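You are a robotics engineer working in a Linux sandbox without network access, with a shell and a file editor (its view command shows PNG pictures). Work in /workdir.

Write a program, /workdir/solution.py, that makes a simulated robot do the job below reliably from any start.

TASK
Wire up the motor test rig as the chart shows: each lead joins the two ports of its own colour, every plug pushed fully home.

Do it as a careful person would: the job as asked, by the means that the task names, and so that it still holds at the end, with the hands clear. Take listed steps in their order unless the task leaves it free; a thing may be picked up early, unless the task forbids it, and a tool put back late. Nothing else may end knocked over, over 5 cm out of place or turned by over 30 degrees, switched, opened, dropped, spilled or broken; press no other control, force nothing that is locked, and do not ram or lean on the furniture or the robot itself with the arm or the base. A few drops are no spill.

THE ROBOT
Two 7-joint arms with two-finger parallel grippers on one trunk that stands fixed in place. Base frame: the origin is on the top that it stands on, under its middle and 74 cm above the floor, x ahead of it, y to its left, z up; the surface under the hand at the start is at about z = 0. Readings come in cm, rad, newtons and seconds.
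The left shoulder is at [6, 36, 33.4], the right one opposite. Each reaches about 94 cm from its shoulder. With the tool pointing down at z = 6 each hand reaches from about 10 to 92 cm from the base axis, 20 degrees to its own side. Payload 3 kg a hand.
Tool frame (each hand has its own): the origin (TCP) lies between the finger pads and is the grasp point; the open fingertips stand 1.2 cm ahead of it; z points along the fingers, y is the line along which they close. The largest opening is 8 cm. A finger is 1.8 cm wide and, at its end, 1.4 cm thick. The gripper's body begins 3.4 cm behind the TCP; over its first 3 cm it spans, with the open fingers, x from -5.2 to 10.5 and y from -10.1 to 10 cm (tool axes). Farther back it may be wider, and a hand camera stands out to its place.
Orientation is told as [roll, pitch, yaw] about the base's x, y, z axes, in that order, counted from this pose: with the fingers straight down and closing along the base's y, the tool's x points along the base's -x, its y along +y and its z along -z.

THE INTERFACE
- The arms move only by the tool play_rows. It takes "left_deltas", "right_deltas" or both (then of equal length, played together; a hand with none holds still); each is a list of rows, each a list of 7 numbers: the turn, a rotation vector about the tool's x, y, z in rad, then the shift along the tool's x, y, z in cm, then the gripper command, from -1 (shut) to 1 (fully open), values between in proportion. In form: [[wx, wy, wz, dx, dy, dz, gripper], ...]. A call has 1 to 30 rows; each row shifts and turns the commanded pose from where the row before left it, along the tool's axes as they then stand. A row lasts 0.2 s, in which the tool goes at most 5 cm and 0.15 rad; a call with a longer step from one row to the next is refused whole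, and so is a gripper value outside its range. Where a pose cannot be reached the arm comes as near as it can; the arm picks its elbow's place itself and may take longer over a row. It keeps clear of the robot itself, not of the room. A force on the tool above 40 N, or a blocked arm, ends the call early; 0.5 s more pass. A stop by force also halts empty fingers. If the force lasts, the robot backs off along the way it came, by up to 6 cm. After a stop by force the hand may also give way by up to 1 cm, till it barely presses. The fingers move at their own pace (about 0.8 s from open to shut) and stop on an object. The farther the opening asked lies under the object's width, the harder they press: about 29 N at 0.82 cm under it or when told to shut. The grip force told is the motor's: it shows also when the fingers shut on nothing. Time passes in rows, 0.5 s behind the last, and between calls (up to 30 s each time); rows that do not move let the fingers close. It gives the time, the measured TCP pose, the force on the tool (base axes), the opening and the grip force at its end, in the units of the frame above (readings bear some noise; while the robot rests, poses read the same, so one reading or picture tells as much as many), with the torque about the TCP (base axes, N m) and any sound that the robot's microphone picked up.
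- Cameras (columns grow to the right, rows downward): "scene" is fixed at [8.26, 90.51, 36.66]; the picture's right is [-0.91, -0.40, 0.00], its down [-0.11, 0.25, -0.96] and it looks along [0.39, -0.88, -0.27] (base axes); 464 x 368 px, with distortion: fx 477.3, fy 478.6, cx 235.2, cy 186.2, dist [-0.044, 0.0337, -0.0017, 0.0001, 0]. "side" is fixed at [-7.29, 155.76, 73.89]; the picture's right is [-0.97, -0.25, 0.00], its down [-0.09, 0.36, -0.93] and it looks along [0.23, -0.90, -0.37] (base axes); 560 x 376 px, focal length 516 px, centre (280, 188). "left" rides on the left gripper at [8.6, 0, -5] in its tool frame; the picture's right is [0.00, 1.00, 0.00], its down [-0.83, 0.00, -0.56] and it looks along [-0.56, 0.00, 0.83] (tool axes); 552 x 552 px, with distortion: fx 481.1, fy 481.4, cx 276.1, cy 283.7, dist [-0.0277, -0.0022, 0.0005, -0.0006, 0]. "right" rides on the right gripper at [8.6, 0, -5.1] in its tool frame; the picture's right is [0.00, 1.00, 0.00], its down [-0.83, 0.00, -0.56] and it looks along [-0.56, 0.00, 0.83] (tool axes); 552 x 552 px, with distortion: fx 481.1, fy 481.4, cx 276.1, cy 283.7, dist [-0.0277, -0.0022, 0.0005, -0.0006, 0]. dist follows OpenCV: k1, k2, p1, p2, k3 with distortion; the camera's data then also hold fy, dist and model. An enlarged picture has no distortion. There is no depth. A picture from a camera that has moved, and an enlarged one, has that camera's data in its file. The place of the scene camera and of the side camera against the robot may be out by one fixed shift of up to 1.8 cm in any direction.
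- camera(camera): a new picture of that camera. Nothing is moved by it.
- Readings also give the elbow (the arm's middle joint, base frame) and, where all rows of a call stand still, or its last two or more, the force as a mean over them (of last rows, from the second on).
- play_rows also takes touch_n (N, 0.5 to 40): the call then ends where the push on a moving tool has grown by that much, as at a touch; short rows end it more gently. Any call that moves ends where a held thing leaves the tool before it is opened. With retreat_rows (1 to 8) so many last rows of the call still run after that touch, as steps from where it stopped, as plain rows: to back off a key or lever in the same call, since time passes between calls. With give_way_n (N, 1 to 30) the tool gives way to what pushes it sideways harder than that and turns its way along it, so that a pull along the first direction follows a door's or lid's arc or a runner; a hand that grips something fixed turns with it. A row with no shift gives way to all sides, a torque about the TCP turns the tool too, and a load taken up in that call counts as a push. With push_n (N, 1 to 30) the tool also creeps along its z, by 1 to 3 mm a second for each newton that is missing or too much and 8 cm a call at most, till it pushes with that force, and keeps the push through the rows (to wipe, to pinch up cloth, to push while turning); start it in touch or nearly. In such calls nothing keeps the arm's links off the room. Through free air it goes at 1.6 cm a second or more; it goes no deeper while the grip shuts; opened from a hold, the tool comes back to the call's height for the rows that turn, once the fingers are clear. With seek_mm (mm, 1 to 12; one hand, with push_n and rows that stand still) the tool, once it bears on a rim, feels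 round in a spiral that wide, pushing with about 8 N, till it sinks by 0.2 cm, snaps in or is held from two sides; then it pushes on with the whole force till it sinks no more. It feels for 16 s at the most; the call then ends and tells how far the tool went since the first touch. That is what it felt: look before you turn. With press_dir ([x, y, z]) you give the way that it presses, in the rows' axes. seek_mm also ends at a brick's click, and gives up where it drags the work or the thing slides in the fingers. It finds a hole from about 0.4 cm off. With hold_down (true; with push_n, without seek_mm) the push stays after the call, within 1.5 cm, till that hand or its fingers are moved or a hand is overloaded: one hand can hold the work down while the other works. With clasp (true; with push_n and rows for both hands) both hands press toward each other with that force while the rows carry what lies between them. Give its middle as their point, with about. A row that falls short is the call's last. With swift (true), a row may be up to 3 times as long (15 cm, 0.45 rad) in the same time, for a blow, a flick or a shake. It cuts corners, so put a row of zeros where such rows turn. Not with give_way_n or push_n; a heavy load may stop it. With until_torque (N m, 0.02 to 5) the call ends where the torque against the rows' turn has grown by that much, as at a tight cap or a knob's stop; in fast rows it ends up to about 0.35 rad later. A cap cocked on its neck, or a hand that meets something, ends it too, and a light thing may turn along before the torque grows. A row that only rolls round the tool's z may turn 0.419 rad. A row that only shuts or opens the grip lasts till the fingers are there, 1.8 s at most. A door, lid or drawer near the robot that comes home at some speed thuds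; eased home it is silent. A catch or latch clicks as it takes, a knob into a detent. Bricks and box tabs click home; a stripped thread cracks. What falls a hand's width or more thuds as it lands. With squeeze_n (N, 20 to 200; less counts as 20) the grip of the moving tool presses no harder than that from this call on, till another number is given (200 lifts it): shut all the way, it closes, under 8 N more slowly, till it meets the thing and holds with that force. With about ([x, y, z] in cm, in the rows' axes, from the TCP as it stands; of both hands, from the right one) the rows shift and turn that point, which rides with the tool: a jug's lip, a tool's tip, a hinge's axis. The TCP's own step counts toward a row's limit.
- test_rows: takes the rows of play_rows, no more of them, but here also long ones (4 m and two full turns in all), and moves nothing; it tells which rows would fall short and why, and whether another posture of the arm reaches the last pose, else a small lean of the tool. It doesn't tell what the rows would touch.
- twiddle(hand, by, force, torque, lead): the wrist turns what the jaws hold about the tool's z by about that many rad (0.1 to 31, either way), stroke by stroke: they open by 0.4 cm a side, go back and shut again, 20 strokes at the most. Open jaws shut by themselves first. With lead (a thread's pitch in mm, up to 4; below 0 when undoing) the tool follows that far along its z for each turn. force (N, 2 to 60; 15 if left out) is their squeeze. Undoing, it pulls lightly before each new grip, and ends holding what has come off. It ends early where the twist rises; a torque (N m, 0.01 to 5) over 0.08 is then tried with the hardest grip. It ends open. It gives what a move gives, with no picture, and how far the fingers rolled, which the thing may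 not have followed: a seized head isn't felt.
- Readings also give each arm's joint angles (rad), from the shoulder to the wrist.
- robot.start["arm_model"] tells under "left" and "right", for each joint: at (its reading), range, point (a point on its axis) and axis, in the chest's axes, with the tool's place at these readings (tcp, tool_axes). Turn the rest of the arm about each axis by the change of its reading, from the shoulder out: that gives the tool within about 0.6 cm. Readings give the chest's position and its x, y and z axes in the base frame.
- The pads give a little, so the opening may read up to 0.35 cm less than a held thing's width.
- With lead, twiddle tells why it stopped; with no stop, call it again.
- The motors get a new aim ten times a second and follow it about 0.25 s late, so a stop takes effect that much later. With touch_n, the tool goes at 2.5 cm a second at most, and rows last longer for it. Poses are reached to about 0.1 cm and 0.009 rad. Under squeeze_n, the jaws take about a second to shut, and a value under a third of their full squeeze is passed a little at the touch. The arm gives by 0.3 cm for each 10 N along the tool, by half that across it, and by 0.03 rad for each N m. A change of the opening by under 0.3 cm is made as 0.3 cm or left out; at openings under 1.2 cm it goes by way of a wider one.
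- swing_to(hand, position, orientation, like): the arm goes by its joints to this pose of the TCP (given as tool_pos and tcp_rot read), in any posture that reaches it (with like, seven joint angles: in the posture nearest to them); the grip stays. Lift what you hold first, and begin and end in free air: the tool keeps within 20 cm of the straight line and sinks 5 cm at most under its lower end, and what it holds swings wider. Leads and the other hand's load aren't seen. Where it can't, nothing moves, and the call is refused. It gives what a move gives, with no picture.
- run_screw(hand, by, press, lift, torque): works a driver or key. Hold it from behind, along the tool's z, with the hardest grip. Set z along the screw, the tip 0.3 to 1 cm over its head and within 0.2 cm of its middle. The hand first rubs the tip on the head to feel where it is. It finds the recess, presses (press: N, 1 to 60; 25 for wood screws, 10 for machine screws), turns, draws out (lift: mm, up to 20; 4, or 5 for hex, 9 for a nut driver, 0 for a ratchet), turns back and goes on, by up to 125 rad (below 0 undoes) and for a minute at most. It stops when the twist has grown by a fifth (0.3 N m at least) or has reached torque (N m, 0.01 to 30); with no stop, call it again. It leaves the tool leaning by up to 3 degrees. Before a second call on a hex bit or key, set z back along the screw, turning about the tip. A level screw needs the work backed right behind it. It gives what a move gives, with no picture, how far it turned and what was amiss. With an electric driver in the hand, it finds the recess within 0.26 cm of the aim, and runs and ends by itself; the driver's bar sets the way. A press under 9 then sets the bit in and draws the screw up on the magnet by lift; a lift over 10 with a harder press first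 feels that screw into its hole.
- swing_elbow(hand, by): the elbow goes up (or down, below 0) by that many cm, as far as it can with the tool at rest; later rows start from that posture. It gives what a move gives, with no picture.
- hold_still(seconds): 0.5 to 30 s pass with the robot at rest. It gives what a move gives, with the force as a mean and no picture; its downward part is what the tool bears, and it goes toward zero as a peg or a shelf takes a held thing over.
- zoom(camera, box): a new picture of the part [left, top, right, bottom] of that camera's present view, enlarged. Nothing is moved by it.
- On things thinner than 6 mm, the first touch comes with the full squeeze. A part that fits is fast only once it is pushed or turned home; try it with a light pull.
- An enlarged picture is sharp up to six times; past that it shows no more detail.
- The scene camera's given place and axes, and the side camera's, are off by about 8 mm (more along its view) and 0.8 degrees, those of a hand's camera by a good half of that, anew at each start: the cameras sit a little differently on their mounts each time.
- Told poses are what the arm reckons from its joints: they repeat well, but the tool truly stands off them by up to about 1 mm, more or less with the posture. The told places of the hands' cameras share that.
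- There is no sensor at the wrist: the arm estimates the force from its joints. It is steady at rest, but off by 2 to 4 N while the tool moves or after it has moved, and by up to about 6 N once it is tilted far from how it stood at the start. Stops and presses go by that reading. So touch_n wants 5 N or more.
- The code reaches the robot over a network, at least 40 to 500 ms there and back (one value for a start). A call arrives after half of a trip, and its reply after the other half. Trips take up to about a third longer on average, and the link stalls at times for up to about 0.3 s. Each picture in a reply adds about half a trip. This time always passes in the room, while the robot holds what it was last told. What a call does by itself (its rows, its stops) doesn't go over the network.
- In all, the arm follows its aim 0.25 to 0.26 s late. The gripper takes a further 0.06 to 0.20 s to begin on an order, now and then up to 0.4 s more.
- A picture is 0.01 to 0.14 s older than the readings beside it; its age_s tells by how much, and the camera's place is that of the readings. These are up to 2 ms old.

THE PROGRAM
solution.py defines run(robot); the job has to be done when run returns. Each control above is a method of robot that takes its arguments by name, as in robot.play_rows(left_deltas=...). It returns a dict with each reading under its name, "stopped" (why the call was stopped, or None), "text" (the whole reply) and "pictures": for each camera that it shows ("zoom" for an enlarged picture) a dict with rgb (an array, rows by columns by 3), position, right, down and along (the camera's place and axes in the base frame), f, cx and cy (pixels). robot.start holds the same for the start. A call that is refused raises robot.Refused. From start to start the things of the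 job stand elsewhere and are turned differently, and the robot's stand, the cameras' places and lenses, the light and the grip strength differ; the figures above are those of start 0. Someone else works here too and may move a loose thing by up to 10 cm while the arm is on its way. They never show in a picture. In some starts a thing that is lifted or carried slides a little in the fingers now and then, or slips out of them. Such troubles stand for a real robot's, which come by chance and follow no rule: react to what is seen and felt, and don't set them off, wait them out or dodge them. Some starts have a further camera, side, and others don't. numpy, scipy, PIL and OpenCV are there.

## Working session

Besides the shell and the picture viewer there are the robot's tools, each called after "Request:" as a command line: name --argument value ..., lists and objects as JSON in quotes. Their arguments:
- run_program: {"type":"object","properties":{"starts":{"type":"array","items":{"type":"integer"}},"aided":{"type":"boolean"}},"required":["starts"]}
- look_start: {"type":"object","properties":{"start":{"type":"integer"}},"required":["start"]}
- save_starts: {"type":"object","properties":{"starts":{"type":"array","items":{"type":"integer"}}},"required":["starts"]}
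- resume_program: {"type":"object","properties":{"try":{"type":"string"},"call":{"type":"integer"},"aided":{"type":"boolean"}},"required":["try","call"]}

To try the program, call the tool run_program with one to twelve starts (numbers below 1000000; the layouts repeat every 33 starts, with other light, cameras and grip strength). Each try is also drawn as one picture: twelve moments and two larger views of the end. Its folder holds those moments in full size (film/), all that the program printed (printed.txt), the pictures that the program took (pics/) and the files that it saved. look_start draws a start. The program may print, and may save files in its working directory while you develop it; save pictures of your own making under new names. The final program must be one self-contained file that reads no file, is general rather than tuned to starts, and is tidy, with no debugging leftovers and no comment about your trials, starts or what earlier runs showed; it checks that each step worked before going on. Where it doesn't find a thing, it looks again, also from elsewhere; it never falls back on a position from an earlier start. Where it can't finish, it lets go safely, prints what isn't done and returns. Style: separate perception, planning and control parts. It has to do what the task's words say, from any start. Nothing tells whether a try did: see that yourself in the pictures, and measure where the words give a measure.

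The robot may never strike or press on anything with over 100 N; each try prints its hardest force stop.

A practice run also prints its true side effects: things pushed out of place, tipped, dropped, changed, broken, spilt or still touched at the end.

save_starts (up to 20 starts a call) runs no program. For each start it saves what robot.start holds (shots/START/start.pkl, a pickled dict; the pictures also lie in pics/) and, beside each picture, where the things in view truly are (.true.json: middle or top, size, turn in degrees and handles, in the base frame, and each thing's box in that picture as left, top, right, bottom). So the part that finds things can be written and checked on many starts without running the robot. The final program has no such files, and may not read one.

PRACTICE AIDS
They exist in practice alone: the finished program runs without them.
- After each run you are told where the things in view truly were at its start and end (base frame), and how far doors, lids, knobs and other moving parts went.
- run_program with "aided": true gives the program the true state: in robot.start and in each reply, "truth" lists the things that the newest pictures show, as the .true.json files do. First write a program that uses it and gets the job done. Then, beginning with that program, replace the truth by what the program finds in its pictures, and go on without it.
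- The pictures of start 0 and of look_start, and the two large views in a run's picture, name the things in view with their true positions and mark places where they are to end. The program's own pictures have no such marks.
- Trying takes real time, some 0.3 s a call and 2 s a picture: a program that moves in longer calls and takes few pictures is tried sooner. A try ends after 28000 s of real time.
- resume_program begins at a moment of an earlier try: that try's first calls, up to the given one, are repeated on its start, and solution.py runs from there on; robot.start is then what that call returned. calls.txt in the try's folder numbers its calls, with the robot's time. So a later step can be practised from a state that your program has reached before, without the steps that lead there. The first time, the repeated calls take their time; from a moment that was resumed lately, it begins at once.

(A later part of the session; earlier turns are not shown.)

```bash
cd /workdir && cat src/d3_plugs.py src/e_arm.py; cat dev/x_dev.py dev/x_t1.py dev/l.sh dev/f.py dev/env.py
```

```text
def lying_poses(middles, yaws, shape, slopes=0.0):
    """Plug poses with the body's middle at these places; the pin points along the yaw."""
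    yaws, slopes = np.broadcast_arrays(yaws, slopes)
    poses = np.tile(np.eye(4), (len(yaws), 1, 1))
    poses[:, :3, :3] = Rotation.from_euler("yz", np.column_stack([-90 * DEG - slopes, yaws + np.pi])).as_matrix()
    poses[:, :3, 3] = middles + shape.middle * poses[:, :3, 2]
    return poses


def plug_scores(view, shape, poses):
    """How much the picture looks like a plug at each pose (1 at best), and how much of it is in view."""
    tips, axes = poses[:, None, :3, 3], poses[:, None, :3, 2]
    across = unit(np.cross(axes, tips - view.place))

    def share(colour, stations, widths, peak=False):
        aside = np.array([side * w for w in widths for side in (-1, 1)])[:, None]
        points = (tips - np.reshape(stations, (-1, 1)) * axes)[:, :, None] + aside * across[:, None]
        seen = view.shows(points)
        values = view.sample(points, view.shares[colour]) * seen
        if peak:
            return values.max(2).mean(1)
        return values.sum((1, 2)) / (seen.sum((1, 2)) + 0.5)

    colour, r = shape.colour, shape.radius
    stations = np.linspace(shape.pin + 0.2, shape.shoulder - 0.15, 5)
    body = share(colour, stations, (0.12, r - 0.17))
    pin = share(shape.pin_colour, np.linspace(0.15, shape.pin - 0.3, 3), (0.1,), peak=True)
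    cable = share(colour, shape.end + np.array([0.1, 0.8, 1.2]), (0.08, 0.3), peak=True)
    flanks = share(colour, stations, (r + 0.22, r + 0.45))
    ends = share(colour, (shape.pin - 0.7, shape.pin - 0.4, shape.neck + 0.15, shape.end), (r,))
    ahead = share(colour, (-0.4, -0.8), (0.08, 0.3), peak=True)
    score = body * (0.62 + 0.2 * pin + 0.18 * cable) - 0.7 * flanks - 0.35 * ends - 0.12 * ahead
    return score, view.shows(tips - stations[:, None] * axes).mean(1)


def polish(score, start, spread, random, rounds=5, count=120):
    """Climb from start to the values that score best, by ever narrower random trials."""
    best = np.array(start, float)
    for narrowing in 0.55 ** np.arange(rounds):
        trials = best + np.vstack([0 * best, random.normal(0, narrowing, (count, len(best))) * spread])
        scores = score(trials)
        best = trials[scores.argmax()]
    return best, scores.max()


def find_plugs(view, shape, room, least=0.5):
    """(score, pose) of the plugs of one colour that lie in view, the best first."""
    points = grid(view.place - 32, view.place + 32, 0.2, 0)
    points[..., 2] = room.floor_height(points) + shape.radius
    share = view.sample(points, view.shares[shape.colour]) * view.shows(points)
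    blobs = cv2.GaussianBlur(share, (0, 0), 1.5) - cv2.GaussianBlur(share, (0, 0), 6)
    ridge = (blobs > 0.25) & (blobs > cv2.dilate(blobs, np.ones((3, 3))) - 0.04)
    middles = points[ridge][np.argsort(-blobs[ridge])]
    middles = middles[room.in_sight(middles, view.place)][:1000]
    yaws = np.arange(0, 360, 15) * DEG
    scores = np.array([plug_scores(view, shape, lying_poses(middles, np.full(len(middles), yaw), shape))[0]
                       for yaw in yaws]).reshape(len(yaws), -1) if len(middles) else np.zeros((1, 1))
    random, found = np.random.default_rng(0), []
    while scores.max() > 0.6 * least and len(found) < 6:
        yaw, index = np.unravel_index(scores.argmax(), scores.shape)
        middle = middles[index]
        scores[:, length(middles - middle) < 1.0] = 0

        def poses(x):
            return lying_poses(middle + x[:, :3], x[:, 3], shape)

        x, score = max((polish(lambda x: np.prod(plug_scores(view, shape, poses(x)), 0),
                               (0, 0, 0, yaws[yaw] + half), (0.2, 0.2, 0, 0.1), random) for half in (0, np.pi)),
                       key=lambda result: result[1])
        found.append((score, poses(x[None])[0]))
    return distinct([(score, pose) for score, pose in found if score > least], shape)


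def distinct(found, shape):
    """The best of each cluster of (score, pose), the best first."""
    kept = []
    for score, pose in sorted(found, key=lambda plug: -plug[0]):
        if all(length(shape.centre(pose) - shape.centre(near)) > 1.1 for _, near in kept):
            kept.append((score, pose))
    return kept


def outline(view, pose, rings, spacing=0.08):
    """Points (in the plug's frame) on the outline of a round part, with the outline's outward normals."""
    points = np.concatenate([ring(radius, 32) - behind * UP for behind, radius in rings])
    pixels = view.project(apply(pose, points))
    hull = cv2.convexHull(np.float32(pixels), returnPoints=False)[:, 0]
    hull = np.r_[hull, hull[0]]
    sides = np.diff(pixels[hull], axis=0)
    way = np.r_[0, np.cumsum(length(sides))]
    marks = np.arange(0, way[-1], spacing * view.scale(pose[:3, 3]))
    normals = unit(sides[np.searchsorted(way, marks, "right") - 1, ::-1] * (1, -1))
    return np.column_stack([np.interp(marks, way, points[hull, i]) for i in range(3)]), normals


def edge_terms(view, shape, pose, reach):
    """For points on the plug's outline: how a small move of the plug shifts them outward, their normals,
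    and how far out the picture has the edge (cm; NaN where it has none)."""
    parts = [(shape.colour, [(shape.pin, shape.radius), (shape.shoulder, shape.radius), (shape.neck, 0.25)], 1e3)]
    if not shape.keyed:
        parts.append((shape.pin_colour, [(0.05, 0.13), (0.2, 0.2), (shape.pin, 0.2)], shape.pin - 0.35))
    scale, offsets, rows = view.scale(shape.centre(pose)), np.linspace(-1, 1, 41) * (reach + 0.06), []
    for colour, rings, limit in parts:
        points, normals = outline(view, pose, rings)
        used = view.shows(apply(pose, points)) & (-points[:, 2] < limit) & (-points[:, 2] < shape.neck - 0.05)
        points, normals = points[used], normals[used]
        pixels = view.project(apply(pose, points))
        share = lookup(view.shares[colour], pixels[:, None] + normals[:, None] * offsets[:, None] * scale)
        sums = np.cumsum(share - 0.5, 1)
        width = max(int(0.11 / (offsets[1] - offsets[0])), 3)
        padded = np.pad(sums, ((0, 0), (width, width)), "edge")
        steps = (2 * sums - padded[:, :-2 * width] - padded[:, 2 * width:]) / width
        at = np.clip((steps - 0.2 * np.abs(offsets) / reach).argmax(1), 1, len(offsets) - 2)
        before, peak, after = (np.take_along_axis(steps, at[:, None] + d, 1)[:, 0] for d in (-1, 0, 1))
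        fraction = np.clip((before - after) / np.minimum(2 * (before + after - 2 * peak), -1e-6), -0.5, 0.5)
        found = np.where(peak > 0.35, offsets[at] + (fraction + 0.5) * (offsets[1] - offsets[0]), np.nan)
        moves = [view.project(apply(pose @ shape.nudge(0.01 * axis), points)) - pixels for axis in np.eye(5)]
        rows.append(((np.array(moves) * normals).sum(-1).T / (0.01 * scale), normals, found))
    return [np.concatenate(column) for column in zip(*rows)]


def fit_plug(views, doubts, shape, guess, spread, first=np.zeros(5)):
    """Lay the plug's outline on the pictures. doubts tells by how much each view may be shifted (cm), and
    spread by how much the guess may be off (as in PlugShape.nudge). Gives the pose and, for each view,
    the share of the outline that fits."""
    values = np.r_[first, np.zeros(3 * len(views))]
    spread = np.r_[spread, np.ravel([(doubt, doubt, 0.03) for doubt in doubts])]
    for reach in (0.45, 0.35, 0.22, 0.15, 0.12):
        terms, misses = [], []
        for i, view in enumerate(views):
            slide = values[5 + 3 * i:7 + 3 * i] @ view.pose[:3, :2].T
            moves, normals, found = edge_terms(view, shape, shifted(guess @ shape.nudge(values[:5]), slide), reach)
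            terms.append(np.pad(moves, ((0, 0), (0, 3 * len(views)))))
            terms[-1][:, 5 + 3 * i:8 + 3 * i] = np.column_stack([normals, np.ones(len(normals))])
            misses.append(found - values[7 + 3 * i])
        valid = np.isfinite(np.concatenate(misses))
        all_terms, all_misses = np.concatenate(terms)[valid], np.concatenate(misses)[valid]
        change = np.zeros(len(values))
        for noise in reach * np.array([1, 0.5, 0.3, 0.2, 0.15]):
            weights = 1 / (0.05 ** 2 * (1 + ((all_misses - all_terms @ change) / noise) ** 2))
            change = np.linalg.solve(all_terms.T * weights @ all_terms + np.diag(spread ** -2.0),
                                     all_terms.T * weights @ all_misses - values / spread ** 2)
        values += change
    fits = [np.sum(np.abs(miss - term @ change) < 0.045) / (len(miss) + 10) for term, miss in zip(terms, misses)]
    return guess @ shape.nudge(values[:5]), fits


def track_plug(views, doubts, shape, guess, spread):
    """Like fit_plug, but from a rough guess; also gives each view's score."""
    def poses(trials):
        return np.array([guess @ shape.nudge(values) for values in trials])

    def score(trials):
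        stack = poses(trials)
        return sum(plug_scores(view, shape, stack)[0] for view in views) - 0.01 * ((trials / spread) ** 2).sum(1)

    rough, _ = polish(score, np.zeros(5), spread, np.random.default_rng(0), count=250)
    return fit_plug(views, doubts, shape, guess, spread, rough)


def locate_resting_plug(views, shape, guess, room):
    """A plug's pose from two views of it; unless they show otherwise, it lies flat."""
    doubts = [1e-3, 0.1]
    pose, fits = track_plug(views, doubts, shape, guess, np.array((0.7, 0.4, 0.5, 0.12, 0.3)))
    middle = shape.centre(pose)
    rest = room.floor_height(middle) + shape.radius
    level = lying_poses((*middle[:2], rest), [np.arctan2(pose[1, 2], pose[0, 2])], shape)[0]
    level, level_fits = fit_plug(views, doubts, shape, level, (0.04, 0.4, 0.4, 0.1, 0.03))
    raised = (abs(pose[2, 2]) > 0.1 or middle[2] > rest + 0.3) and sum(fits) > sum(level_fits) + 0.08
    return (pose, fits) if raised else (level, level_fits)


def blade_overlaps(view, shape, plug, rolls):
    """How well the flat blade's outline covers what is dark in the picture, at each roll about the plug's axis."""
    scale = view.scale(plug[:3, 3])
    zoom, size, play = 40 / scale, 88, 5
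    origin = view.project(apply(plug, (0, 0, -shape.pin / 2))) - size / 2 / zoom

    def silhouette(points):
        hull = cv2.convexHull(np.int32(16 * zoom * (view.project(points) - origin)))
        return np.float32(cv2.fillConvexPoly(np.zeros((size, size), np.uint8), hull, 255, cv2.LINE_AA, 4)) / 255

    def cylinder(radius, *stations):
        return silhouette(apply(plug, np.concatenate([ring(radius) - behind * UP for behind in stations])))

    pixels = origin + np.dstack(np.meshgrid(np.arange(size), np.arange(size))) / zoom
    light = lightness(lookup(cv2.GaussianBlur(view.image, (0, 0), 0.4 / zoom), pixels))
    field = cylinder(0.7, -0.25, shape.pin) * (1 - cylinder(shape.radius + 0.05, shape.pin - 0.05, shape.shoulder))
    if field.sum() < 400:
        return np.zeros(len(rolls))
    darkest, lightest = np.percentile(light[field > 0.5], (6, 75))
    dark = np.float32(field * soft_step((0.6 * darkest + 0.4 * lightest - light) / 0.1))
    corners = np.array(list(itertools.product((-1, 1), (-1, 1), (-2, 0)))) * (BLADE_WIDTH, BLADE_THICKNESS, shape.pin)
    overlaps = []
    for roll in rolls:
        blade = silhouette(apply(plug @ turn("z", roll), corners / 2))[play:-play, play:-play]
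        common, covered = (cv2.matchTemplate(image, blade, cv2.TM_CCORR) for image in (dark, field))
        overlaps.append((common / (covered + dark.sum() - common + 1)).max())
    return np.array(overlaps)


def with_blade_roll(view, shape, plug, least):
    """The plug turned about its axis to where the picture has its blade, if that fits well enough."""
    if not shape.keyed:
        return plug
    rolls = np.arange(-90, 90, 3) * DEG
    overlaps = blade_overlaps(view, shape, plug, rolls)
    return plug @ turn("z", rolls[overlaps.argmax()]) if overlaps.max() > least else plug


# =============================================================================
# Planning: the arms, the room, and ways through it
# =============================================================================

def finger_balls(opening):
    """The fingers as balls (x, y, z, radius) in the tool frame."""
    y = opening / 2
    return np.array([ball for s in (-1, 1) for ball in (
        *[(x, s * (y + d), 0.85, 0.36) for x in (-0.56, 0.56) for d in (0.35, 1.05)],
        (0, s * (y + 0.8), -0.3, 0.95), (0, s * (y + 1.3), -2.2, 1.3))])


FINGER_BALLS = len(finger_balls(0))
PALM_BALLS = np.array([*[(x, y, -4.2, 0.8) for x in (-1.25, 1.25) for y in np.linspace(-9.4, 9.4, 11)],
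                       *[(0, y, -7.2, 3.1) for y in np.linspace(-7.2, 7.2, 7)],
                       *[(x, y, -9.0, 1.0) for x in (-1.6, 1.6) for y in (-9.3, 9.3)],
                       *[(-4.4, y, z, 0.85) for y in (-1.2, 1.2) for z in (-6.3, -8.5)],
                       (9.0, 0, -5.7, 1.8), (7.0, 0, -7.6, 0.8), (5.5, 0, -9.0, 0.8),
                       (0, 6.5, -13.5, 2.8), (0, 0, -13.0, 4.8), (0, 0, -18.0, 5.0), (0, 0, -23.5, 5.5)])


def hand_balls(opening):
    return np.vstack([finger_balls(opening), PALM_BALLS])


def ball_gap(centres, radii, other_centres, other_radii, fingers=True):
    """The least gap between the balls of two hands or arms, with or without that between their fingers."""
    squares = ((centres ** 2).sum(-1)[:, :, None] + (other_centres ** 2).sum(-1)[:, None]
               - 2 * centres @ other_centres.swapaxes(1, 2))
    gaps = np.sqrt(np.maximum(squares, 0)) - radii[:, None] - other_radii
    if not fingers:
        gaps[:, :FINGER_BALLS, :FINGER_BALLS] = np.inf
    return gaps.min((1, 2))


class Arm:
    """Kinematics of one arm, for many postures at once."""

    def __init__(self, start, hand):
        model = start["arm_model"][hand]
        chest = make_pose(start["chest position"], np.array(start["chest axes"]).T)
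        self.side = 1 if hand == "left" else -1
        self.at = np.array(model["at"])
        self.points = apply(chest, model["point"])
        self.axes = unit(np.array(model["axis"]) @ chest[:3, :3].T)
        self.tool = chest @ make_pose(model["tcp"], Rotation.from_matrix(np.array(model["tool_axes"]).T).as_matrix())
        self.low, self.high = np.array(model["range"]).T
        self.skew = np.array([np.cross(np.eye(3), axis) for axis in self.axes])

    def frames(self, joints):
        """The tool's poses, and a point on each joint's axis with that axis."""
        change = (joints - self.at)[..., None, None]
        turns = np.eye(3) + np.sin(change) * self.skew + (1 - np.cos(change)) * (self.skew @ self.skew)
        axes, shift = np.tile(np.eye(3), (len(joints), 1, 1)), np.zeros((len(joints), 3))
        points, lines = [], []
        for i in range(7):
            points.append(axes @ self.points[i] + shift)
            lines.append(axes @ self.axes[i])
            axes = axes @ turns[:, i]
            shift = points[-1] - axes @ self.points[i]
        poses = np.tile(np.eye(4), (len(joints), 1, 1))
        poses[:, :3, :3], poses[:, :3, 3] = axes @ self.tool[:3, :3], axes @ self.tool[:3, 3] + shift
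        return poses, np.stack(points, 1), np.stack(lines, 1)

    def poses(self, joints):
        return self.frames(joints)[0]

    def margins(self, joints):
        return np.minimum(joints - self.low, self.high - joints)

    def step(self, joints, goals, ease=0.0, damping=1e-4, turning=1.0):
        """One least-squares step toward the goals; ease moves the elbow toward a restful posture."""
        poses, points, lines = self.frames(joints)
        jacobian = np.concatenate([np.cross(lines, poses[:, None, :3, 3] - points) / 100, turning * lines], 2)
        spin = Rotation.from_matrix(goals[..., :3, :3] @ poses[:, :3, :3].transpose(0, 2, 1)).as_rotvec()
        error = np.concatenate([(goals[..., :3, 3] - poses[:, :3, 3]) / 100, turning * spin], 1)
        wish = np.maximum(0.55 - (joints - self.low), 0) - np.maximum(0.55 - (self.high - joints), 0)
        wish[:, 2] -= 0.12 * joints[:, 2]
        elbow = points[:, 3]
        outward = self.side * np.cross(lines[:, :3], elbow[:, None] - points[:, :3])[..., 1]
        wish[:, :3] += 0.003 * outward * (np.clip(self.side * elbow[:, 1:2], 20, 36) - self.side * elbow[:, 1:2])
        wish *= ease
        need = error - (wish[:, None] @ jacobian)[:, 0]
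        gram = jacobian.transpose(0, 2, 1) @ jacobian + damping * np.eye(6)
        move = wish + (jacobian @ np.linalg.solve(gram, need[..., None]))[..., 0]
        return joints + move / np.maximum(1, np.abs(move).max(1, keepdims=True) / 0.6), length(error)

    def follow(self, joints, goals):
        """The postures that the arm takes by itself on a short way to the goals."""
        for _ in range(4):
            joints, error = self.step(joints, goals)
        return joints, error < 3e-3

    def strain(self, joints):
        """How awkward postures are; infinite where they will not do."""
        margins = self.margins(joints)
        elbow = self.frames(joints)[1][:, 3]
        cost = (np.maximum(1 - margins / 0.5, 0) ** 2).sum(1) + 0.2 * joints[:, 2] ** 2
        fit = (margins > [0.2, 0.2, 0.2, 0.07, 0.25, 0.27, 0.27]).all(1)
        return np.where(fit & (elbow[:, 2] > 42) & (np.abs(elbow[:, 1] * self.side - 26) < 13), cost, np.inf)

    def postures(self, goals, near=None, pull=0.15):
        """The best posture for each goal, and its cost: its strain, and pull for each rad away from near."""
        seeds = np.array([[0.5, 0.2, 0, 2.3, a, 0.8, b] for a in (-1.6, 0, 1.6) for b in (-2.8, -0.8, 1.2)])
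        joints, targets = np.tile(seeds, (len(goals), 1)), np.repeat(goals, len(seeds), 0)
        for i in range(26):
            joints, error = self.step(joints, targets, ease=0.7 * (i < 22), damping=2e-3 if i < 18 else 1e-4)
            joints = np.clip(joints, self.low, self.high)
        cost = np.where(error < 2e-3, self.strain(joints), np.inf).reshape(len(goals), -1)
        joints = joints.reshape(len(goals), -1, 7)
        if near is not None:
            cost = cost + pull * length(joints - near[..., None, :])
        return joints[np.arange(len(goals)), cost.argmin(1)], cost.min(1)

    def balls(self, joints, opening):
        """Centres and radii of balls that fill the arm, the hand first."""
        poses, points, lines = self.frames(joints)
        hand = hand_balls(opening)
        shoulder, upper, elbow, wrist = (points[:, i] for i in (0, 2, 3, 4))
        along, across = -self.side * lines[:, 4], lines[:, 5]
        links = [(wrist, 5.5), (wrist + 8 * across, 5.5), (wrist - 9 * along + 8 * across, 4.0),
                 (wrist - 17 * along + 6 * across, 4.5), (wrist - 25 * along + across, 6.0),
                 (wrist - 33 * along, 6.5), (elbow - 5 * lines[:, 3], 6.5), (elbow + 5 * lines[:, 3], 6.5),
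                 (0.25 * shoulder + 0.75 * upper, 7.0)]
        centres = np.concatenate([apply(poses, hand[:, :3]), np.stack([c for c, _ in links], 1)], 1)
        return centres, np.r_[hand[:, 3], [r for _, r in links]]
import pickle,time,traceback,functools
np.set_printoptions(precision=2,suppress=True,linewidth=200)
class Dev:
    F=None; n=0; robot=None; fits=[]; job=None; truth=None; depth=0
def note(*a): print(*a,file=Dev.F); Dev.F.flush()
class Spy:
    def __init__(s,r): s.r=r; s.start=r.start; s.Refused=r.Refused
    def __getattr__(s,name):
        def f(**k):
            Dev.n+=1
            try: r=getattr(s.r,name)(**k)
            except s.Refused as e: note(f'   #{Dev.n} {name} REFUSED',str(e)[:300]); raise
            if 'truth' in r and r['truth']: Dev.truth=r['truth']
            if 'stopped' in r and 'left_tool_pos' in r:
                h=k.get('hand') or ('left' if 'left_deltas' in k else 'right')
                extra=[l for l in r['text'].splitlines() if l.startswith('heard') or 'short' in l or 'slid' in l]
                o={a:b for a,b in k.items() if a not in('hand','left_deltas','right_deltas','position','orientation','like','press_dir')}
                note(f'   #{Dev.n} t{r["t"]:.0f} {name[:4]} {h[0]}',np.array(r[h+'_tool_pos']),np.round(np.array(r[h+'_tcp_rot'])/DEG).astype(int),'w',r[h+'_grip_width'],'F',np.array(r[h+'_ft_force']).round(0),o or '',(r['stopped'] or '').split('; the commanded')[0].split('hand): ')[-1],' '.join(extra)[:300])
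            else: note(f'   #{Dev.n} {name}',k)
            return r
        return f
def brief(a):
    if isinstance(a,PlugShape): return a.colour
    if isinstance(a,Errand): return f'{a.shape.colour}>{a.port}'
    if isinstance(a,Load): return f'curl{a.curl}'
    if isinstance(a,(str,int,np.integer)): return str(a)
    return '.'
def trace(cls,name):
    f=getattr(cls,name)
    @functools.wraps(f)
    def g(self,*a,**k):
        note(f'> {name}',*map(brief,a),'cpu',round(time.process_time()))
        return f(self,*a,**k)
    setattr(cls,name,g)
def pack(v):
    ok,b=cv2.imencode('.jpg',v.image.astype(np.uint8)[:,:,::-1],[cv2.IMWRITE_JPEG_QUALITY,97,cv2.IMWRITE_JPEG_SAMPLING_FACTOR,cv2.IMWRITE_JPEG_SAMPLING_FACTOR_444])
    return dict(jpg=b,pose=v.pose,focal=v.focal,centre=v.centre,dist=v.dist,**v.dev)
_vi=View.__init__
def _vinit(s,picture,mount=np.eye(4),balls=((),()),palette=None,*a,**k):
    _vi(s,picture,mount,balls,palette,*a,**k); s.dev=dict(balls=balls,palette=palette and dict(vars(palette)),n=Dev.n,truth=Dev.truth,tools=Dev.job and {h:(Dev.job.hands.pose(h),Dev.job.hands.width(h)) for h in HANDS})
View.__init__=_vinit
_fit=fit_plug
def fit_plug(views,doubts,shape,guess,spread,*a,**k):
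    r=_fit(views,doubts,shape,guess,spread,*a,**k); pose=r[0]
    d=inverse(guess)@pose; c=apply(pose,(0,0,-shape.end/2))
    T=[t for t in (Dev.truth or []) if t['name']==shape.colour+' plug']
    t=min(T,key=lambda t:length(c-t['centre'])) if T else None
    note('   fit',len(Dev.fits),shape.colour,c,'slope',round(np.arcsin(pose[2,2])/DEG),'moved',shape.centre(d)+shape.middle*UP,d[:2,2],'fits',np.array(r[1]),'| err',t and c-t['centre'],t and t['tilt'])
    Dev.fits.append(dict(views=[pack(v) for v in views],doubts=doubts,colour=shape.colour,guess=guess,spread=spread,pose=pose,fits=r[1],caller=[f.name for f in traceback.extract_stack()[-6:-1]]))
    return r
for _n in [n for n in vars(Job) if n not in('__init__','go','go_to_any','rest','look_at','wired','errand','grasp','hover','take_up','let_go','ROUNDS','ATTEMPTS') and not n.startswith('__') and callable(getattr(Job,n)) and not isinstance(vars(Job)[n],staticmethod)]: trace(Job,_n)
def dev_run(robot,body):
    Dev.F=open('log.txt','w')
    try:
        Dev.job=Job(Spy(robot)); body(Dev.job)
    except Exception as e:
        traceback.print_exc(file=Dev.F); print('EXC',str(e)[:100])
    pickle.dump((Dev.job.rigs,[pack(v) for v in getattr(Dev.job,'port_views',[])],dict(Dev.job.room.seated)),open('ports.pkl','wb'))
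    pickle.dump(Dev.fits,open('fits.pkl','wb')); Dev.F.close()

_print=print; Dev.msgs=[]
def print(*a,**k):
    if 'file' in k: return _print(*a,**k)
    m=' '.join(map(str,a)); note('TROUBLE',m); Dev.msgs.append(f'#{Dev.n} '+m.replace(' lead:',':').replace('the ','').split('; commanded')[0][:70])
_br=with_blade_roll
def with_blade_roll(view,shape,plug,least):
    if shape.keyed:
        r=np.arange(-90,90,3); o=blade_overlaps(view,shape,plug,r*DEG); note('   blade',r[o.argmax()],o.max().round(2),least)
    return _br(view,shape,plug,least)
def run(robot):
    def body(job):
        job.ROUNDS=1; job.ATTEMPTS=4; job.wire_up()
    dev_run(robot,body)
    _print(len(Dev.job.room.seated),'cpu',round(time.process_time()),' / '.join(Dev.msgs)[:900])
#!/bin/bash
# l.sh start [from-pattern] [n]
d=$(ls -dt /workdir/runs/*_start$1/ | head -1); echo $d; sed -n "/${2:-> connect}/,\$p" $d/log.txt | grep -v -e '^  File' -e '^    [ ~^a-zA-Z]' | cut -c1-${4:-200} | head -${3:-80}
exec(open('/workdir/dev/env.py').read())
# usage: f.py start[:i,j,..] ...   [-s shows shares]
ims=[]; A=[a for a in sys.argv[1:] if a[0]!='-']
for a in A:
    x,_,idx=a.partition(':'); F=fits_of(x)
    for i in ([int(j) for j in idx.split(',')] if idx else range(len(F))):
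        f=F[i]; sh=PlugShape(f['colour'])
        for d in f['views'][:None if '-a' in sys.argv else 1]:
            v=unpack(d); im=np.clip(v.image*1.2,0,255); im[v.depth<v.local(f['pose'][:3,3])[2]]*=0.8
            draw_plug(im,v,sh,f['guess'],1,(0,255,0)); draw_plug(im,v,sh,f['pose']); cv2.putText(im,f'{x}:{i}',(5,25),0,.8,(255,255,255),2); ims.append(im)
            if '-s' in sys.argv: ims.append(np.dstack([v.shares[sh.colour],v.shares[sh.pin_colour],v.shares['table']*.4])*255)
save(ims,min(len(ims),4),scale=.62 if len(ims)>2 else 1)
import sys,glob,pickle,json,time
for _p in sorted(glob.glob('/workdir/src/*.py')): exec(compile(open(_p).read(),_p,'exec'))
np.set_printoptions(precision=2,suppress=True,linewidth=170)
def start(k): return pickle.load(open(f'/workdir/shots/{k}/start.pkl','rb'))
def loadpic(path):
    c=json.load(open(path[:-4]+'.json')); c['rgb']=cv2.imread(path)[:,:,::-1].copy(); return c
def survey(k):
    return pickle.load(open(sorted(glob.glob(f'/workdir/runs/*_start{k}/survey.pkl'))[-1],'rb'))
def save(ims,cols,path='/workdir/dev/a.png',scale=1):
    h=max(i.shape[0] for i in ims); w=max(i.shape[1] for i in ims); out=[]
    for i in ims:
        if i.ndim==2: i=np.dstack([i]*3)
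        o=np.zeros((h+2,w+2,3),np.uint8); o[:i.shape[0],:i.shape[1]]=np.clip(i,0,255); out.append(o)
    while len(out)%cols: out.append(out[0]*0)
    a=np.vstack([np.hstack(out[i:i+cols]) for i in range(0,len(out),cols)])
    cv2.imwrite(path,cv2.resize(a,None,fx=scale,fy=scale,interpolation=cv2.INTER_AREA)[:,:,::-1])
def own_balls(tool,opening):
    b=finger_balls(opening); return apply(tool,b[:,:3]),b[:,3]+0.15
CAL=pickle.load(open('/workdir/dev/cal.pkl','rb'))
def views_of(k,tags=('over',)):
    L=survey(k); P={h:Palette(View(p,CAL[k][h][0],own_balls(T,8)),CAL[k][h][1]) for t,h,p,_,T in L if t=='mid'}
    return [View(p,CAL[k][h][0],own_balls(T,8),P[h]) for t,h,p,_,T in L if t in tags]
def true_plugs(k):
    T={}
    for l in survey(k):
        for t in l[3]:
            if t['name'].endswith('plug'): T[(t['name'],tuple(t['centre']))]=t
    return list(T.values())

def room_of(k,V=None):
    room=Room(); room.rig=CAL[k]['left'][1]; F=Floor()
    for v in (V or views_of(k))[::-1]: F.take_in(v,room)
    room.chart=find_chart(F); return room,F
def draw_plug(im,v,sh,pose,S=1,col=(255,0,255)):
    for rings in ([(sh.pin,sh.radius),(sh.shoulder,sh.radius),(sh.neck,.25)],[(0.05,.13),(.2,.2),(sh.pin,.2)]):
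        p,_=outline(v,pose,rings); u=(v.project(apply(pose,p))+.5)*S-.5
        for x in u: cv2.circle(im,np.round(x).astype(int).tolist(),1,col,-1)
def unpack(d):
    P=None
    if d['palette']: P=Palette.__new__(Palette); P.__dict__.update(d['palette'])
    R=d['pose']; pic=dict(rgb=cv2.imdecode(d['jpg'],1)[:,:,::-1],position=R[:3,3],right=R[:3,0],down=R[:3,1],along=R[:3,2],f=d['focal'][0],fy=d['focal'][1],cx=d['centre'][0],cy=d['centre'][1],dist=d['dist'])
    return View(pic,np.eye(4),d['balls'],P)
def rundir(x=None):
    import os
    L=sorted(glob.glob(f'/workdir/runs/*_start{x}' if x is not None and '_' not in str(x) else f'/workdir/runs/{x or "*"}'),key=os.path.getmtime); return L[-1]
def fits_of(x=None): return pickle.load(open(rundir(x)+'/fits.pkl','rb'))
```

```bash
cd /workdir && git add -A src dev/*.py dev/*.sh >/dev/null 2>&1; git commit -qm "full program with recovery" ; for s in 0 1 2 3; do echo "== $s"; grep -e TROUBLE -e '^> connect' -e '^> rearr' runs/036_start$s/log.txt | cut -c1-110 | sed 's/> connect/C/; s/TROUBLE/  T/' | head -60; done
```

```text
== 0
C orange>2 cpu 13
C orange>5 cpu 17
C yellow>1 cpu 21
C yellow>4 cpu 24
  T yellow lead: there is no room for the fingers
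C yellow>4 cpu 27
  T yellow lead: there is no room for the fingers
C yellow>4 cpu 29
  T yellow lead: there is no room for the fingers
C yellow>4 cpu 32
  T yellow lead: the plug did not snap in
C blue>0 cpu 38
C blue>3 cpu 42
  T blue lead: there is no room for the fingers
C blue>3 cpu 44
  T blue lead: there is no room for the fingers
C blue>3 cpu 48
  T blue lead: there is no room for the fingers
C blue>3 cpu 50
  T blue lead: there is no room for the fingers
C white>9 cpu 54
  T white lead: the plug did not snap in
C white>9 cpu 60
  T white lead: the grasp missed
C white>9 cpu 63
  T white lead: no plug can be taken where it lies
> rearrange white>9 cpu 64
  T white lead: the grasp missed
C black>11 cpu 65
C black>6 cpu 69
  T black lead: the right arm would not swing (it found no way there; nothing moved)
C black>6 cpu 71
  T black lead: there is no room for the fingers
C black>6 cpu 74
  T black lead: the right arm would not swing (it found no way there; nothing moved)
C black>6 cpu 77
  T black lead: the grasp missed
C red>10 cpu 80
C red>7 cpu 84
  T red lead: there is no room for the fingers
C red>7 cpu 87
== 1
C orange>2 cpu 13
  T orange lead: the left hand did not get there (stopped in row 7 (left hand): the held thing left the to
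C orange>2 cpu 16
C orange>5 cpu 20
C yellow>1 cpu 23
  T yellow lead: there is no way to the port
C yellow>1 cpu 27
  T yellow lead: the plug did not snap in
C yellow>1 cpu 32
C yellow>4 cpu 36
C blue>0 cpu 39
  T blue lead: no plug can be taken where it lies
> rearrange blue>0 cpu 40
C blue>0 cpu 42
  T blue lead: the right hand did not get there (stopped in row 17 (right hand): the held thing left the t
C blue>0 cpu 44
  T blue lead: there is no way to the port
C blue>0 cpu 48
  T blue lead: there is no room for the fingers
C white>9 cpu 49
  T white lead: the plug did not snap in
C white>9 cpu 55
C white>8 cpu 61
  T white lead: the left arm would not swing (it found no way there; nothing moved)
C white>8 cpu 63
  T white lead: the left arm would not swing (it found no way there; nothing moved)
C white>8 cpu 64
  T white lead: the left arm would not swing (it found no way there; nothing moved)
C black>11 cpu 66
C black>6 cpu 70
C red>10 cpu 75
C red>7 cpu 79
== 2
C orange>2 cpu 13
C orange>5 cpu 17
  T orange lead: the plug did not snap in
C orange>5 cpu 22
  T orange lead: no plug can be taken where it lies
> rearrange orange>5 cpu 22
  T orange lead: the left hand did not get there (out of reach)
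  T the left hand did not get there (out of reach)
C orange>5 cpu 22
  T orange lead: no plug can be taken where it lies
C yellow>1 cpu 23
  T yellow lead: there is no way to the port
C yellow>1 cpu 27
  T yellow lead: there is no room for the fingers
C yellow>1 cpu 29
  T yellow lead: there is no way to the port
C yellow>1 cpu 33
C yellow>4 cpu 36
  T yellow lead: no plug can be taken where it lies
C blue>0 cpu 37
  T blue lead: there is no way to the port
C blue>0 cpu 42
C blue>3 cpu 45
C white>9 cpu 48
  T white lead: the plug did not snap in
C white>9 cpu 54
  T white lead: the right hand did not get there (out of reach)
C white>9 cpu 61
C white>8 cpu 65
  T white lead: the left hand did not get there (out of reach)
  T the left hand did not get there (out of reach)
C white>8 cpu 68
  T white lead: no plug can be taken where it lies
C black>11 cpu 69
C black>6 cpu 73
C red>10 cpu 77
C red>7 cpu 81
  T red lead: there is no room for the fingers
C red>7 cpu 84
  T red lead: the plug did not snap in
C red>7 cpu 89
  T red lead: no plug can be taken where it lies
> rearrange red>7 cpu 90
C red>7 cpu 90
  T red lead: no plug can be taken where it lies
== 3
C orange>2 cpu 13
C orange>5 cpu 18
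C yellow>1 cpu 22
  T yellow lead: the plug did not snap in
C yellow>1 cpu 28
C yellow>4 cpu 32
  T yellow lead: the plug did not snap in
C yellow>4 cpu 37
  T yellow lead: no plug can be taken where it lies
> rearrange yellow>4 cpu 37
C yellow>4 cpu 37
  T yellow lead: no plug can be taken where it lies
C blue>0 cpu 38
  T blue lead: there is no way to the port
C blue>0 cpu 42
  T blue lead: the left hand did not get there (out of reach)
  T the left hand did not get there (out of reach)
C blue>0 cpu 44
  T blue lead: the left hand did not get there (out of reach)
  T the left hand did not get there (out of reach)
C blue>0 cpu 46
  T blue lead: the left hand did not get there (out of reach)
  T the left hand did not get there (out of reach)
C white>9 cpu 48
  T white lead: the left hand did not get there (out of reach)
C white>9 cpu 53
C white>8 cpu 57
  T white lead: the plug did not snap in
C white>8 cpu 63
  T white lead: no plug can be taken where it lies
> rearrange white>8 cpu 64
C white>8 cpu 64
  T white lead: no plug can be taken where it lies
C black>11 cpu 65
C black>6 cpu 69
  T black lead: there is no room for the fingers
C black>6 cpu 71
  T black lead: there is no room for the fingers
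C black>6 cpu 73
  T black lead: there is no room for the fingers
C black>6 cpu 76
  T black lead: there is no room for the fingers
C red>10 cpu 78
  T red lead: no plug can be taken where it lies
> rearrange red>10 cpu 79
C red>10 cpu 81
  T red lead: the left arm would not swing (it found no way there; nothing moved)
C red>10 cpu 83
  T red lead: the right arm would not swing (it found no way there; nothing moved)
C red>10 cpu 88
  T red lead: the right arm would not swing (it found no way there; nothing moved)bash: git: command not found
```

```bash
cd /workdir && mkdir -p dev/bak && cp -r src dev/bak/src_036 && ls runs/036_start0 runs/036_start0/film | head -40; dev/l.sh 0 '> connect yellow>4' 45 220
```

```text
runs/036_start0:
calls.txt
film
film.png
fits.pkl
log.txt
pics
ports.pkl
printed.txt
solution.py

runs/036_start0/film:
00_0s.png
01_38s.png
02_90s.png
03_130s.png
04_182s.png
05_286s.png
06_397s.png
07_606s.png
08_715s.png
09_834s.png
10_1028s.png
11_1166s.png
/workdir/runs/036_start0/
> connect yellow>4 cpu 24
> pick_up yellow>4 cpu 24
> choose_pick yellow>4 cpu 24
> look_for yellow>4 cpu 24
   #158 t257 play r [ 36.97 -36.99  43.97] [ 0  0 90] w 7.98 F [ 1.  1. -0.]   
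   #159 t259 swin r [ 36.99 -20.14  32.14] [15 16 36] w 7.98 F [ 2. -2. -0.]   
   #160 t261 swin r [ 31.53 -11.58  25.03] [ 0 34  0] w 7.98 F [ 1. -2.  0.]   
   #161 camera {'camera': 'right'}
   #162 zoom {'camera': 'right', 'box': [280, 169, 424, 313]}
   fit 15 yellow [23.82 -6.43  1.05] slope 0 moved [0.   0.01 0.18] [ 0.   -0.04] fits [0.67] | err [-0.08  0.07  0.25] 74
   #163 t265 play r [ 31.54 -11.59  25.01] [ 0 34  0] w 3.54 F [ 2. -1.  0.]   
   #164 t267 swin r [27.55 -8.68 16.92] [45  6 25] w 3.54 F [ 1. -0. -1.]   
   #165 t269 swin r [24.18 -7.74 10.64] [ 26 -11  22] w 3.54 F [2. 1. 0.]   
   #166 t270 swin r [21.82 -7.61  6.44] [  0 -12  29] w 3.54 F [2. 0. 0.]   
   #167 zoom {'camera': 'right', 'box': [160, 224, 390, 454]}
   fit 16 yellow [23.82 -6.36  0.72] slope -18 moved [-0.25  0.05 -0.01] [-0.3   0.05] fits [0.78 0.82] | err [-0.08  0.14 -0.08] 74
   fit 17 yellow [23.94 -6.29  0.58] slope -2 moved [ 0.04  0.02 -0.15] [-0.04 -0.03] fits [0.6  0.67] | err [ 0.04  0.21 -0.22] 74
TROUBLE yellow lead: there is no room for the fingers
> recover cpu 27
> set_down left cpu 27
> set_down right cpu 27
   #168 t272 play r [21.37 -7.82  8.77] [  0 -12  30] w 3.54 F [ 3.  0. -1.]   
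   #169 t273 play r [21.37 -7.83  8.73] [  0 -12  30] w 6.05 F [ 3. -0. -1.]   
   #170 t274 play r [20.26 -8.45 14.54] [  0 -12  30] w 6.05 F [ 2.  1. -1.]   
   #171 t276 swin r [43.38 -1.68 32.59] [  1 -52  63] w 6.05 F [ 2.  2. -3.]   
   #172 t278 swin r [ 44.12 -16.69  42.43] [-13 -31  99] w 6.05 F [ 0.  2. -3.]   
   #173 t280 swin r [ 36.93 -36.99  44.02] [ 0  0 90] w 6.05 F [1. 0. 1.]   
> connect yellow>4 cpu 27
> pick_up yellow>4 cpu 27
> choose_pick yellow>4 cpu 27
> look_for yellow>4 cpu 27
   #174 t281 play r [ 36.95 -36.97  44.02] [ 0  0 90] w 8.0 F [1. 0. 0.]   
   #175 t284 swin r [ 37.72 -21.09  35.32] [15  7 49] w 8.0 F [ 1. -1. -0.]   
   #176 t286 swin r [28.54 -6.23 25.06] [ 0 34  0] w 8.0 F [ 2. -0. -2.]   
   #177 camera {'camera': 'right'}
   #178 zoom {'camera': 'right', 'box': [203, 211, 345, 352]}
   fit 18 yellow [23.76 -6.44  0.55] slope 0 moved [ 0.   -0.01  0.21] [ 0.   -0.04] fits [0.73] | err [-0.14  0.06 -0.25] 74
   #179 t289 play r [28.56 -6.25 25.05] [ 0 34  0] w 3.52 F [ 2. -0. -2.]   
   #180 t292 swin r [24.36 -7.08 13.7 ] [34  1 23] w 3.52 F [ 0.  0. -1.]   
   #181 t294 swin r [21.59 -7.47  6.34] [  0 -12  26] w 3.52 F [ 2.  1. -0.]   
   #182 zoom {'camera': 'right', 'box': [159, 218, 384, 443]}
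   fit 19 yellow [23.79 -6.39  0.76] slope -18 moved [ 0.29  0.03 -0.04] [-0.31 -0.  ] fits [0.76 0.84] | err [-0.11  0.11 -0.04] 74
   fit 20 yellow [23.94 -6.31  0.59] slope -3 moved [ 0.05 -0.   -0.18] [-0.05 -0.  ] fits [0.65 0.68] | err [ 0.04  0.19 -0.21] 74
TROUBLE yellow lead: there is no room for the fingers
> recover cpu 29
```

View /workdir/runs/036_start0/film.png

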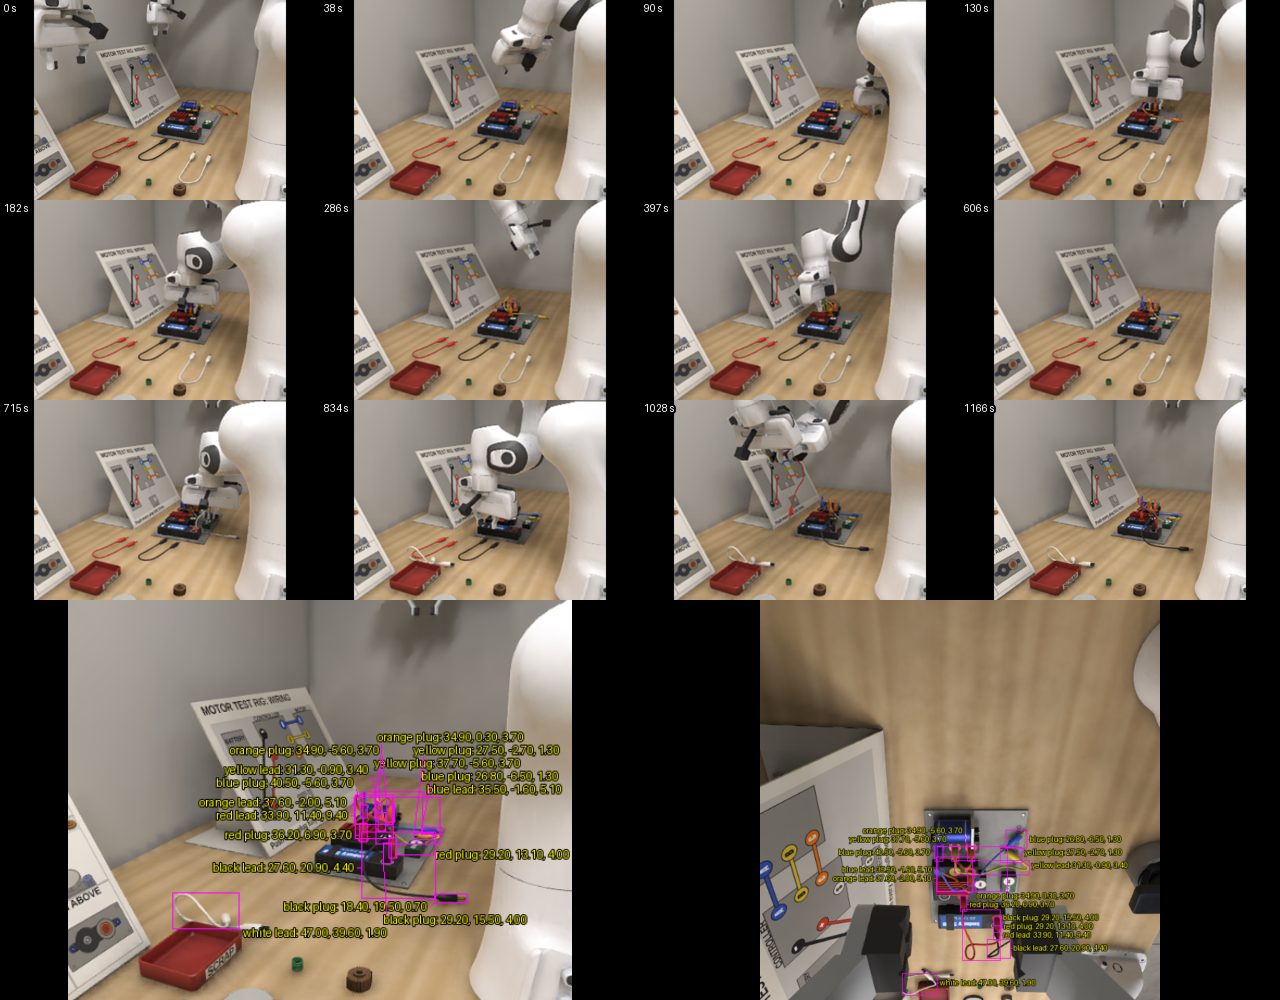

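```bash
cd /workdir && for s in 0 1 2 3; do echo "== $s"; grep -e 'push_n' -e '^> push_home' -e '^> plug_in' runs/036_start$s/log.txt | cut -c1-230 | sed "s/{'push_n': 30, 'seek_mm': 4}//; s/> push_home.*//; s/> plug_in//" | grep -v '^$' | awk '/cpu/{printf "\n%s:",$1; next}{if ($0 ~ /snap/) printf " SNAP"; else printf "\n  %s",$0}'; done | cut -c1-260 | head -120
```

```text
== 0

right: SNAP
left: SNAP
right: SNAP
right:
     #239 t382 play r [37.92  0.45  5.32] [   1   -4 -180] w 1.06 F [2. 0. 6.]  it sank and bears again, or is held from two sides 
     #243 t389 play r [38.27  0.41  5.32] [   0  -11 -180] w 1.06 F [ 1. -2.  2.]  it sank and bears again, or is held from two sides 
     #247 t397 play r [38.19  0.26  5.24] [  0 -11 168] w 1.06 F [ 1. -0.  3.]  it sank and bears again, or is held from two sides 
     #251 t408 play r [38.16  0.48  5.28] [   0  -12 -168] w 1.06 F [ 1. -1.  4.]  it sank and bears again, or is held from two sides 
right: SNAP
left:
     #403 t674 play l [27.3   3.58  5.07] [  0  -1 -75] w 1.06 F [ 1. -1.  3.]  it sank and bears again, or is held from two sides 
     #407 t694 play l [27.03  3.71  4.86] [ -1   2 -75] w 1.06 F [-4.  2.  9.]   
     #411 t715 play l [27.24  2.76  4.51] [  0   0 -89] w 1.06 F [1. 0. 8.]   
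     #415 t736 play l [27.08  3.56  4.56] [  0  -1 -64] w 1.06 F [ 2. -4.  7.]   
right: SNAP
right: SNAP
left: SNAP== 1

right: SNAP
right: SNAP
right:
left:
     #204 t336 play l [37.9  -5.82  5.54] [  1  -4 136] w 1.04 F [-2.  2.  6.]  it sank and bears again, or is held from two sides 
     #208 t343 play l [37.91 -5.88  5.58] [  0  -4 136] w 1.06 F [-4.  4.  5.]  it sank and bears again, or is held from two sides 
     #212 t350 play l [37.9  -6.03  5.49] [  0  -4 123] w 1.04 F [-4.  4.  3.]  it sank and bears again, or is held from two sides 
     #216 t359 play l [38.05 -5.88  5.56] [  1  -2 147] w 1.04 F [-1.  2.  3.]  it sank and bears again, or is held from two sides 
right: SNAP
left: SNAP
left:
right:
     #425 t725 play r [27.09  2.27  5.29] [ -1  -6 124] w 1.04 F [ 5. -2.  9.]   
     #429 t746 play r [27.7   2.68  5.14] [ 0 -7 93] w 1.06 F [ 4. -1.  7.]   
     #433 t768 play r [27.74  2.2   4.08] [-4 -7 80] w 1.07 F [-0. -1.  9.]  it sank and bears again, or is held from two sides 
     #437 t790 play r [27.92  2.92  4.76] [  0  -7 125] w 1.07 F [1. 3. 7.]   
left: SNAP
right: SNAP
left: SNAP
right: SNAP
left: SNAP== 2

right: SNAP
right:
     #119 t210 play r [35.07  0.33  5.16] [  0  -1 180] w 1.04 F [-1. -1.  6.]  it sank and bears again, or is held from two sides 
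     #123 t226 play r [35.01  0.29  5.16] [  0  -8 180] w 1.04 F [0. 1. 1.]  it sank and bears again, or is held from two sides 
     #127 t239 play r [35.49  0.19  5.39] [  0 -19 168] w 1.04 F [-1.  2.  2.]  it sank and bears again, or is held from two sides 
     #131 t254 play r [35.26  0.52  5.36] [   2  -19 -169] w 1.05 F [-2.  0.  4.]  it sank and bears again, or is held from two sides 
right:
left:
right: SNAP
right:
right: SNAP
right: SNAP
left:
     #449 t828 play l [27.08  3.09  5.29] [  0  -1 134] w 1.05 F [3. 2. 9.]   
     #453 t850 play l [27.76  3.76  5.17] [ 0 -1 89] w 1.04 F [-6. -2.  9.]   
     #457 t871 play l [27.35  2.9   4.98] [ 0 -1 78] w 1.05 F [-0.  4.  7.]   
     #461 t882 play l [27.71  2.86  4.86] [  1  -3 102] w 1.05 F [-1.  0.  4.]  it sank and bears again, or is held from two sides 
right:
     #506 t988 play r [27.13  3.45  5.06] [  1  -2 -26] w 1.05 F [0. 7. 8.]   
     #510 t1009 play r [26.92  3.64  4.96] [ -1  -3 -26] w 1.05 F [ 4.  1. 10.]   
     #514 t1031 play r [28.21  3.88  4.22] [  0  -6 -43] w 1.04 F [-1.  5. 18.]   
left: SNAP
right: SNAP
right: SNAP
right:
     #693 t1366 play r [29.31 13.25  6.04] [ 0 -2 75] w 1.05 F [-3. -1.  6.]  it sank and bears again, or is held from two sides  SNAP
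left:
     #754 t1476 play l [36.22  6.93  5.33] [ 0 -3 45] w 1.05 F [-1.  1.  1.]  it sank and bears again, or is held from two sides 
     #758 t1484 play l [36.17  6.89  5.24] [ 0 -4 45] w 1.04 F [-2.  1.  4.]  it sank and bears again, or is held from two sides 
     #762 t1491 play l [36.17  6.88  5.2 ] [ 0 -5 33] w 1.04 F [-3.  1.  6.]  it sank and bears again, or is held from two sides 
     #766 t1500 play l [36.18  6.82  5.15] [ 0 -6 57] w 1.04 F [-1.  2.  4.]  it sank and bears again, or is held from two sides 
right: SNAP== 3

right:
     #80 t163 play r [35.04 -5.11  6.1 ] [ 0 -1 91] w 1.03 F [-6. -5. 11.]   
     #84 t175 play r [34.94 -5.31  5.53] [  0 -16  89] w 1.03 F [-1. -1.  3.]  it sank and bears again, or is held from two sides  SNAP
left: SNAP
right:
     #166 t329 play r [37.75 -5.62  5.53] [   0   -4 -135] w 1.01 F [-2. -1.  5.]  it sank and bears again, or is held from two sides 
     #170 t336 play r [37.82 -5.51  5.73] [   0   -7 -135] w 1.01 F [-3. -3.  5.]  it sank and bears again, or is held from two sides 
     #174 t343 play r [37.97 -5.45  5.85] [   0   -7 -147] w 1.03 F [-2. -2.  6.]  it sank and bears again, or is held from two sides 
     #178 t351 play r [37.82 -5.4   5.79] [   0   -6 -123] w 1.03 F [-2. -3.  6.]  it sank and bears again, or is held from two sides 
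left:
     #224 t446 play l [37.73 -5.59  5.46] [  -1    0 -135] w 1.03 F [0. 1. 4.]  it sank and bears again, or is held from two sides  SNAP
right:
     #268 t526 play r [37.85  0.53  5.99] [ -1   0 180] w 1.03 F [-0. -2.  8.]  it sank and bears again, or is held from two sides 
     #272 t548 play r [37.67  0.3   5.67] [  1  -3 180] w 1.03 F [ 1. -3. 12.]   
     #276 t569 play r [38.2   0.13  5.47] [  2  -2 168] w 1.03 F [ 5. -4.  6.]   
     #280 t591 play r [37.33  0.28  5.62] [   0    0 -168] w 1.03 F [ 2. -4.  8.]   
left: SNAP
right:
left:
     #438 t902 play l [27.16  2.44  5.27] [  1   1 -91] w 1.03 F [16. -1.  6.]   
right: SNAP
right:
     #526 t1090 play r [33.21  3.03  5.42] [  1   0 115] w 1.03 F [ 8. -0.  5.]   
     #530 t1111 play r [33.11  3.64  5.57] [  0 -11 119] w 1.03 F [1. 0. 7.]   
     #534 t1133 play r [32.9   3.72  5.57] [  0 -11 106] w 1.03 F [-0. -4.  9.]   
     #538 t1155 play r [33.01  3.75  5.52] [  0 -11 132] w 1.03 F [-3. -2. 10.]   
right: SNAP
right: SNAP
right:
```

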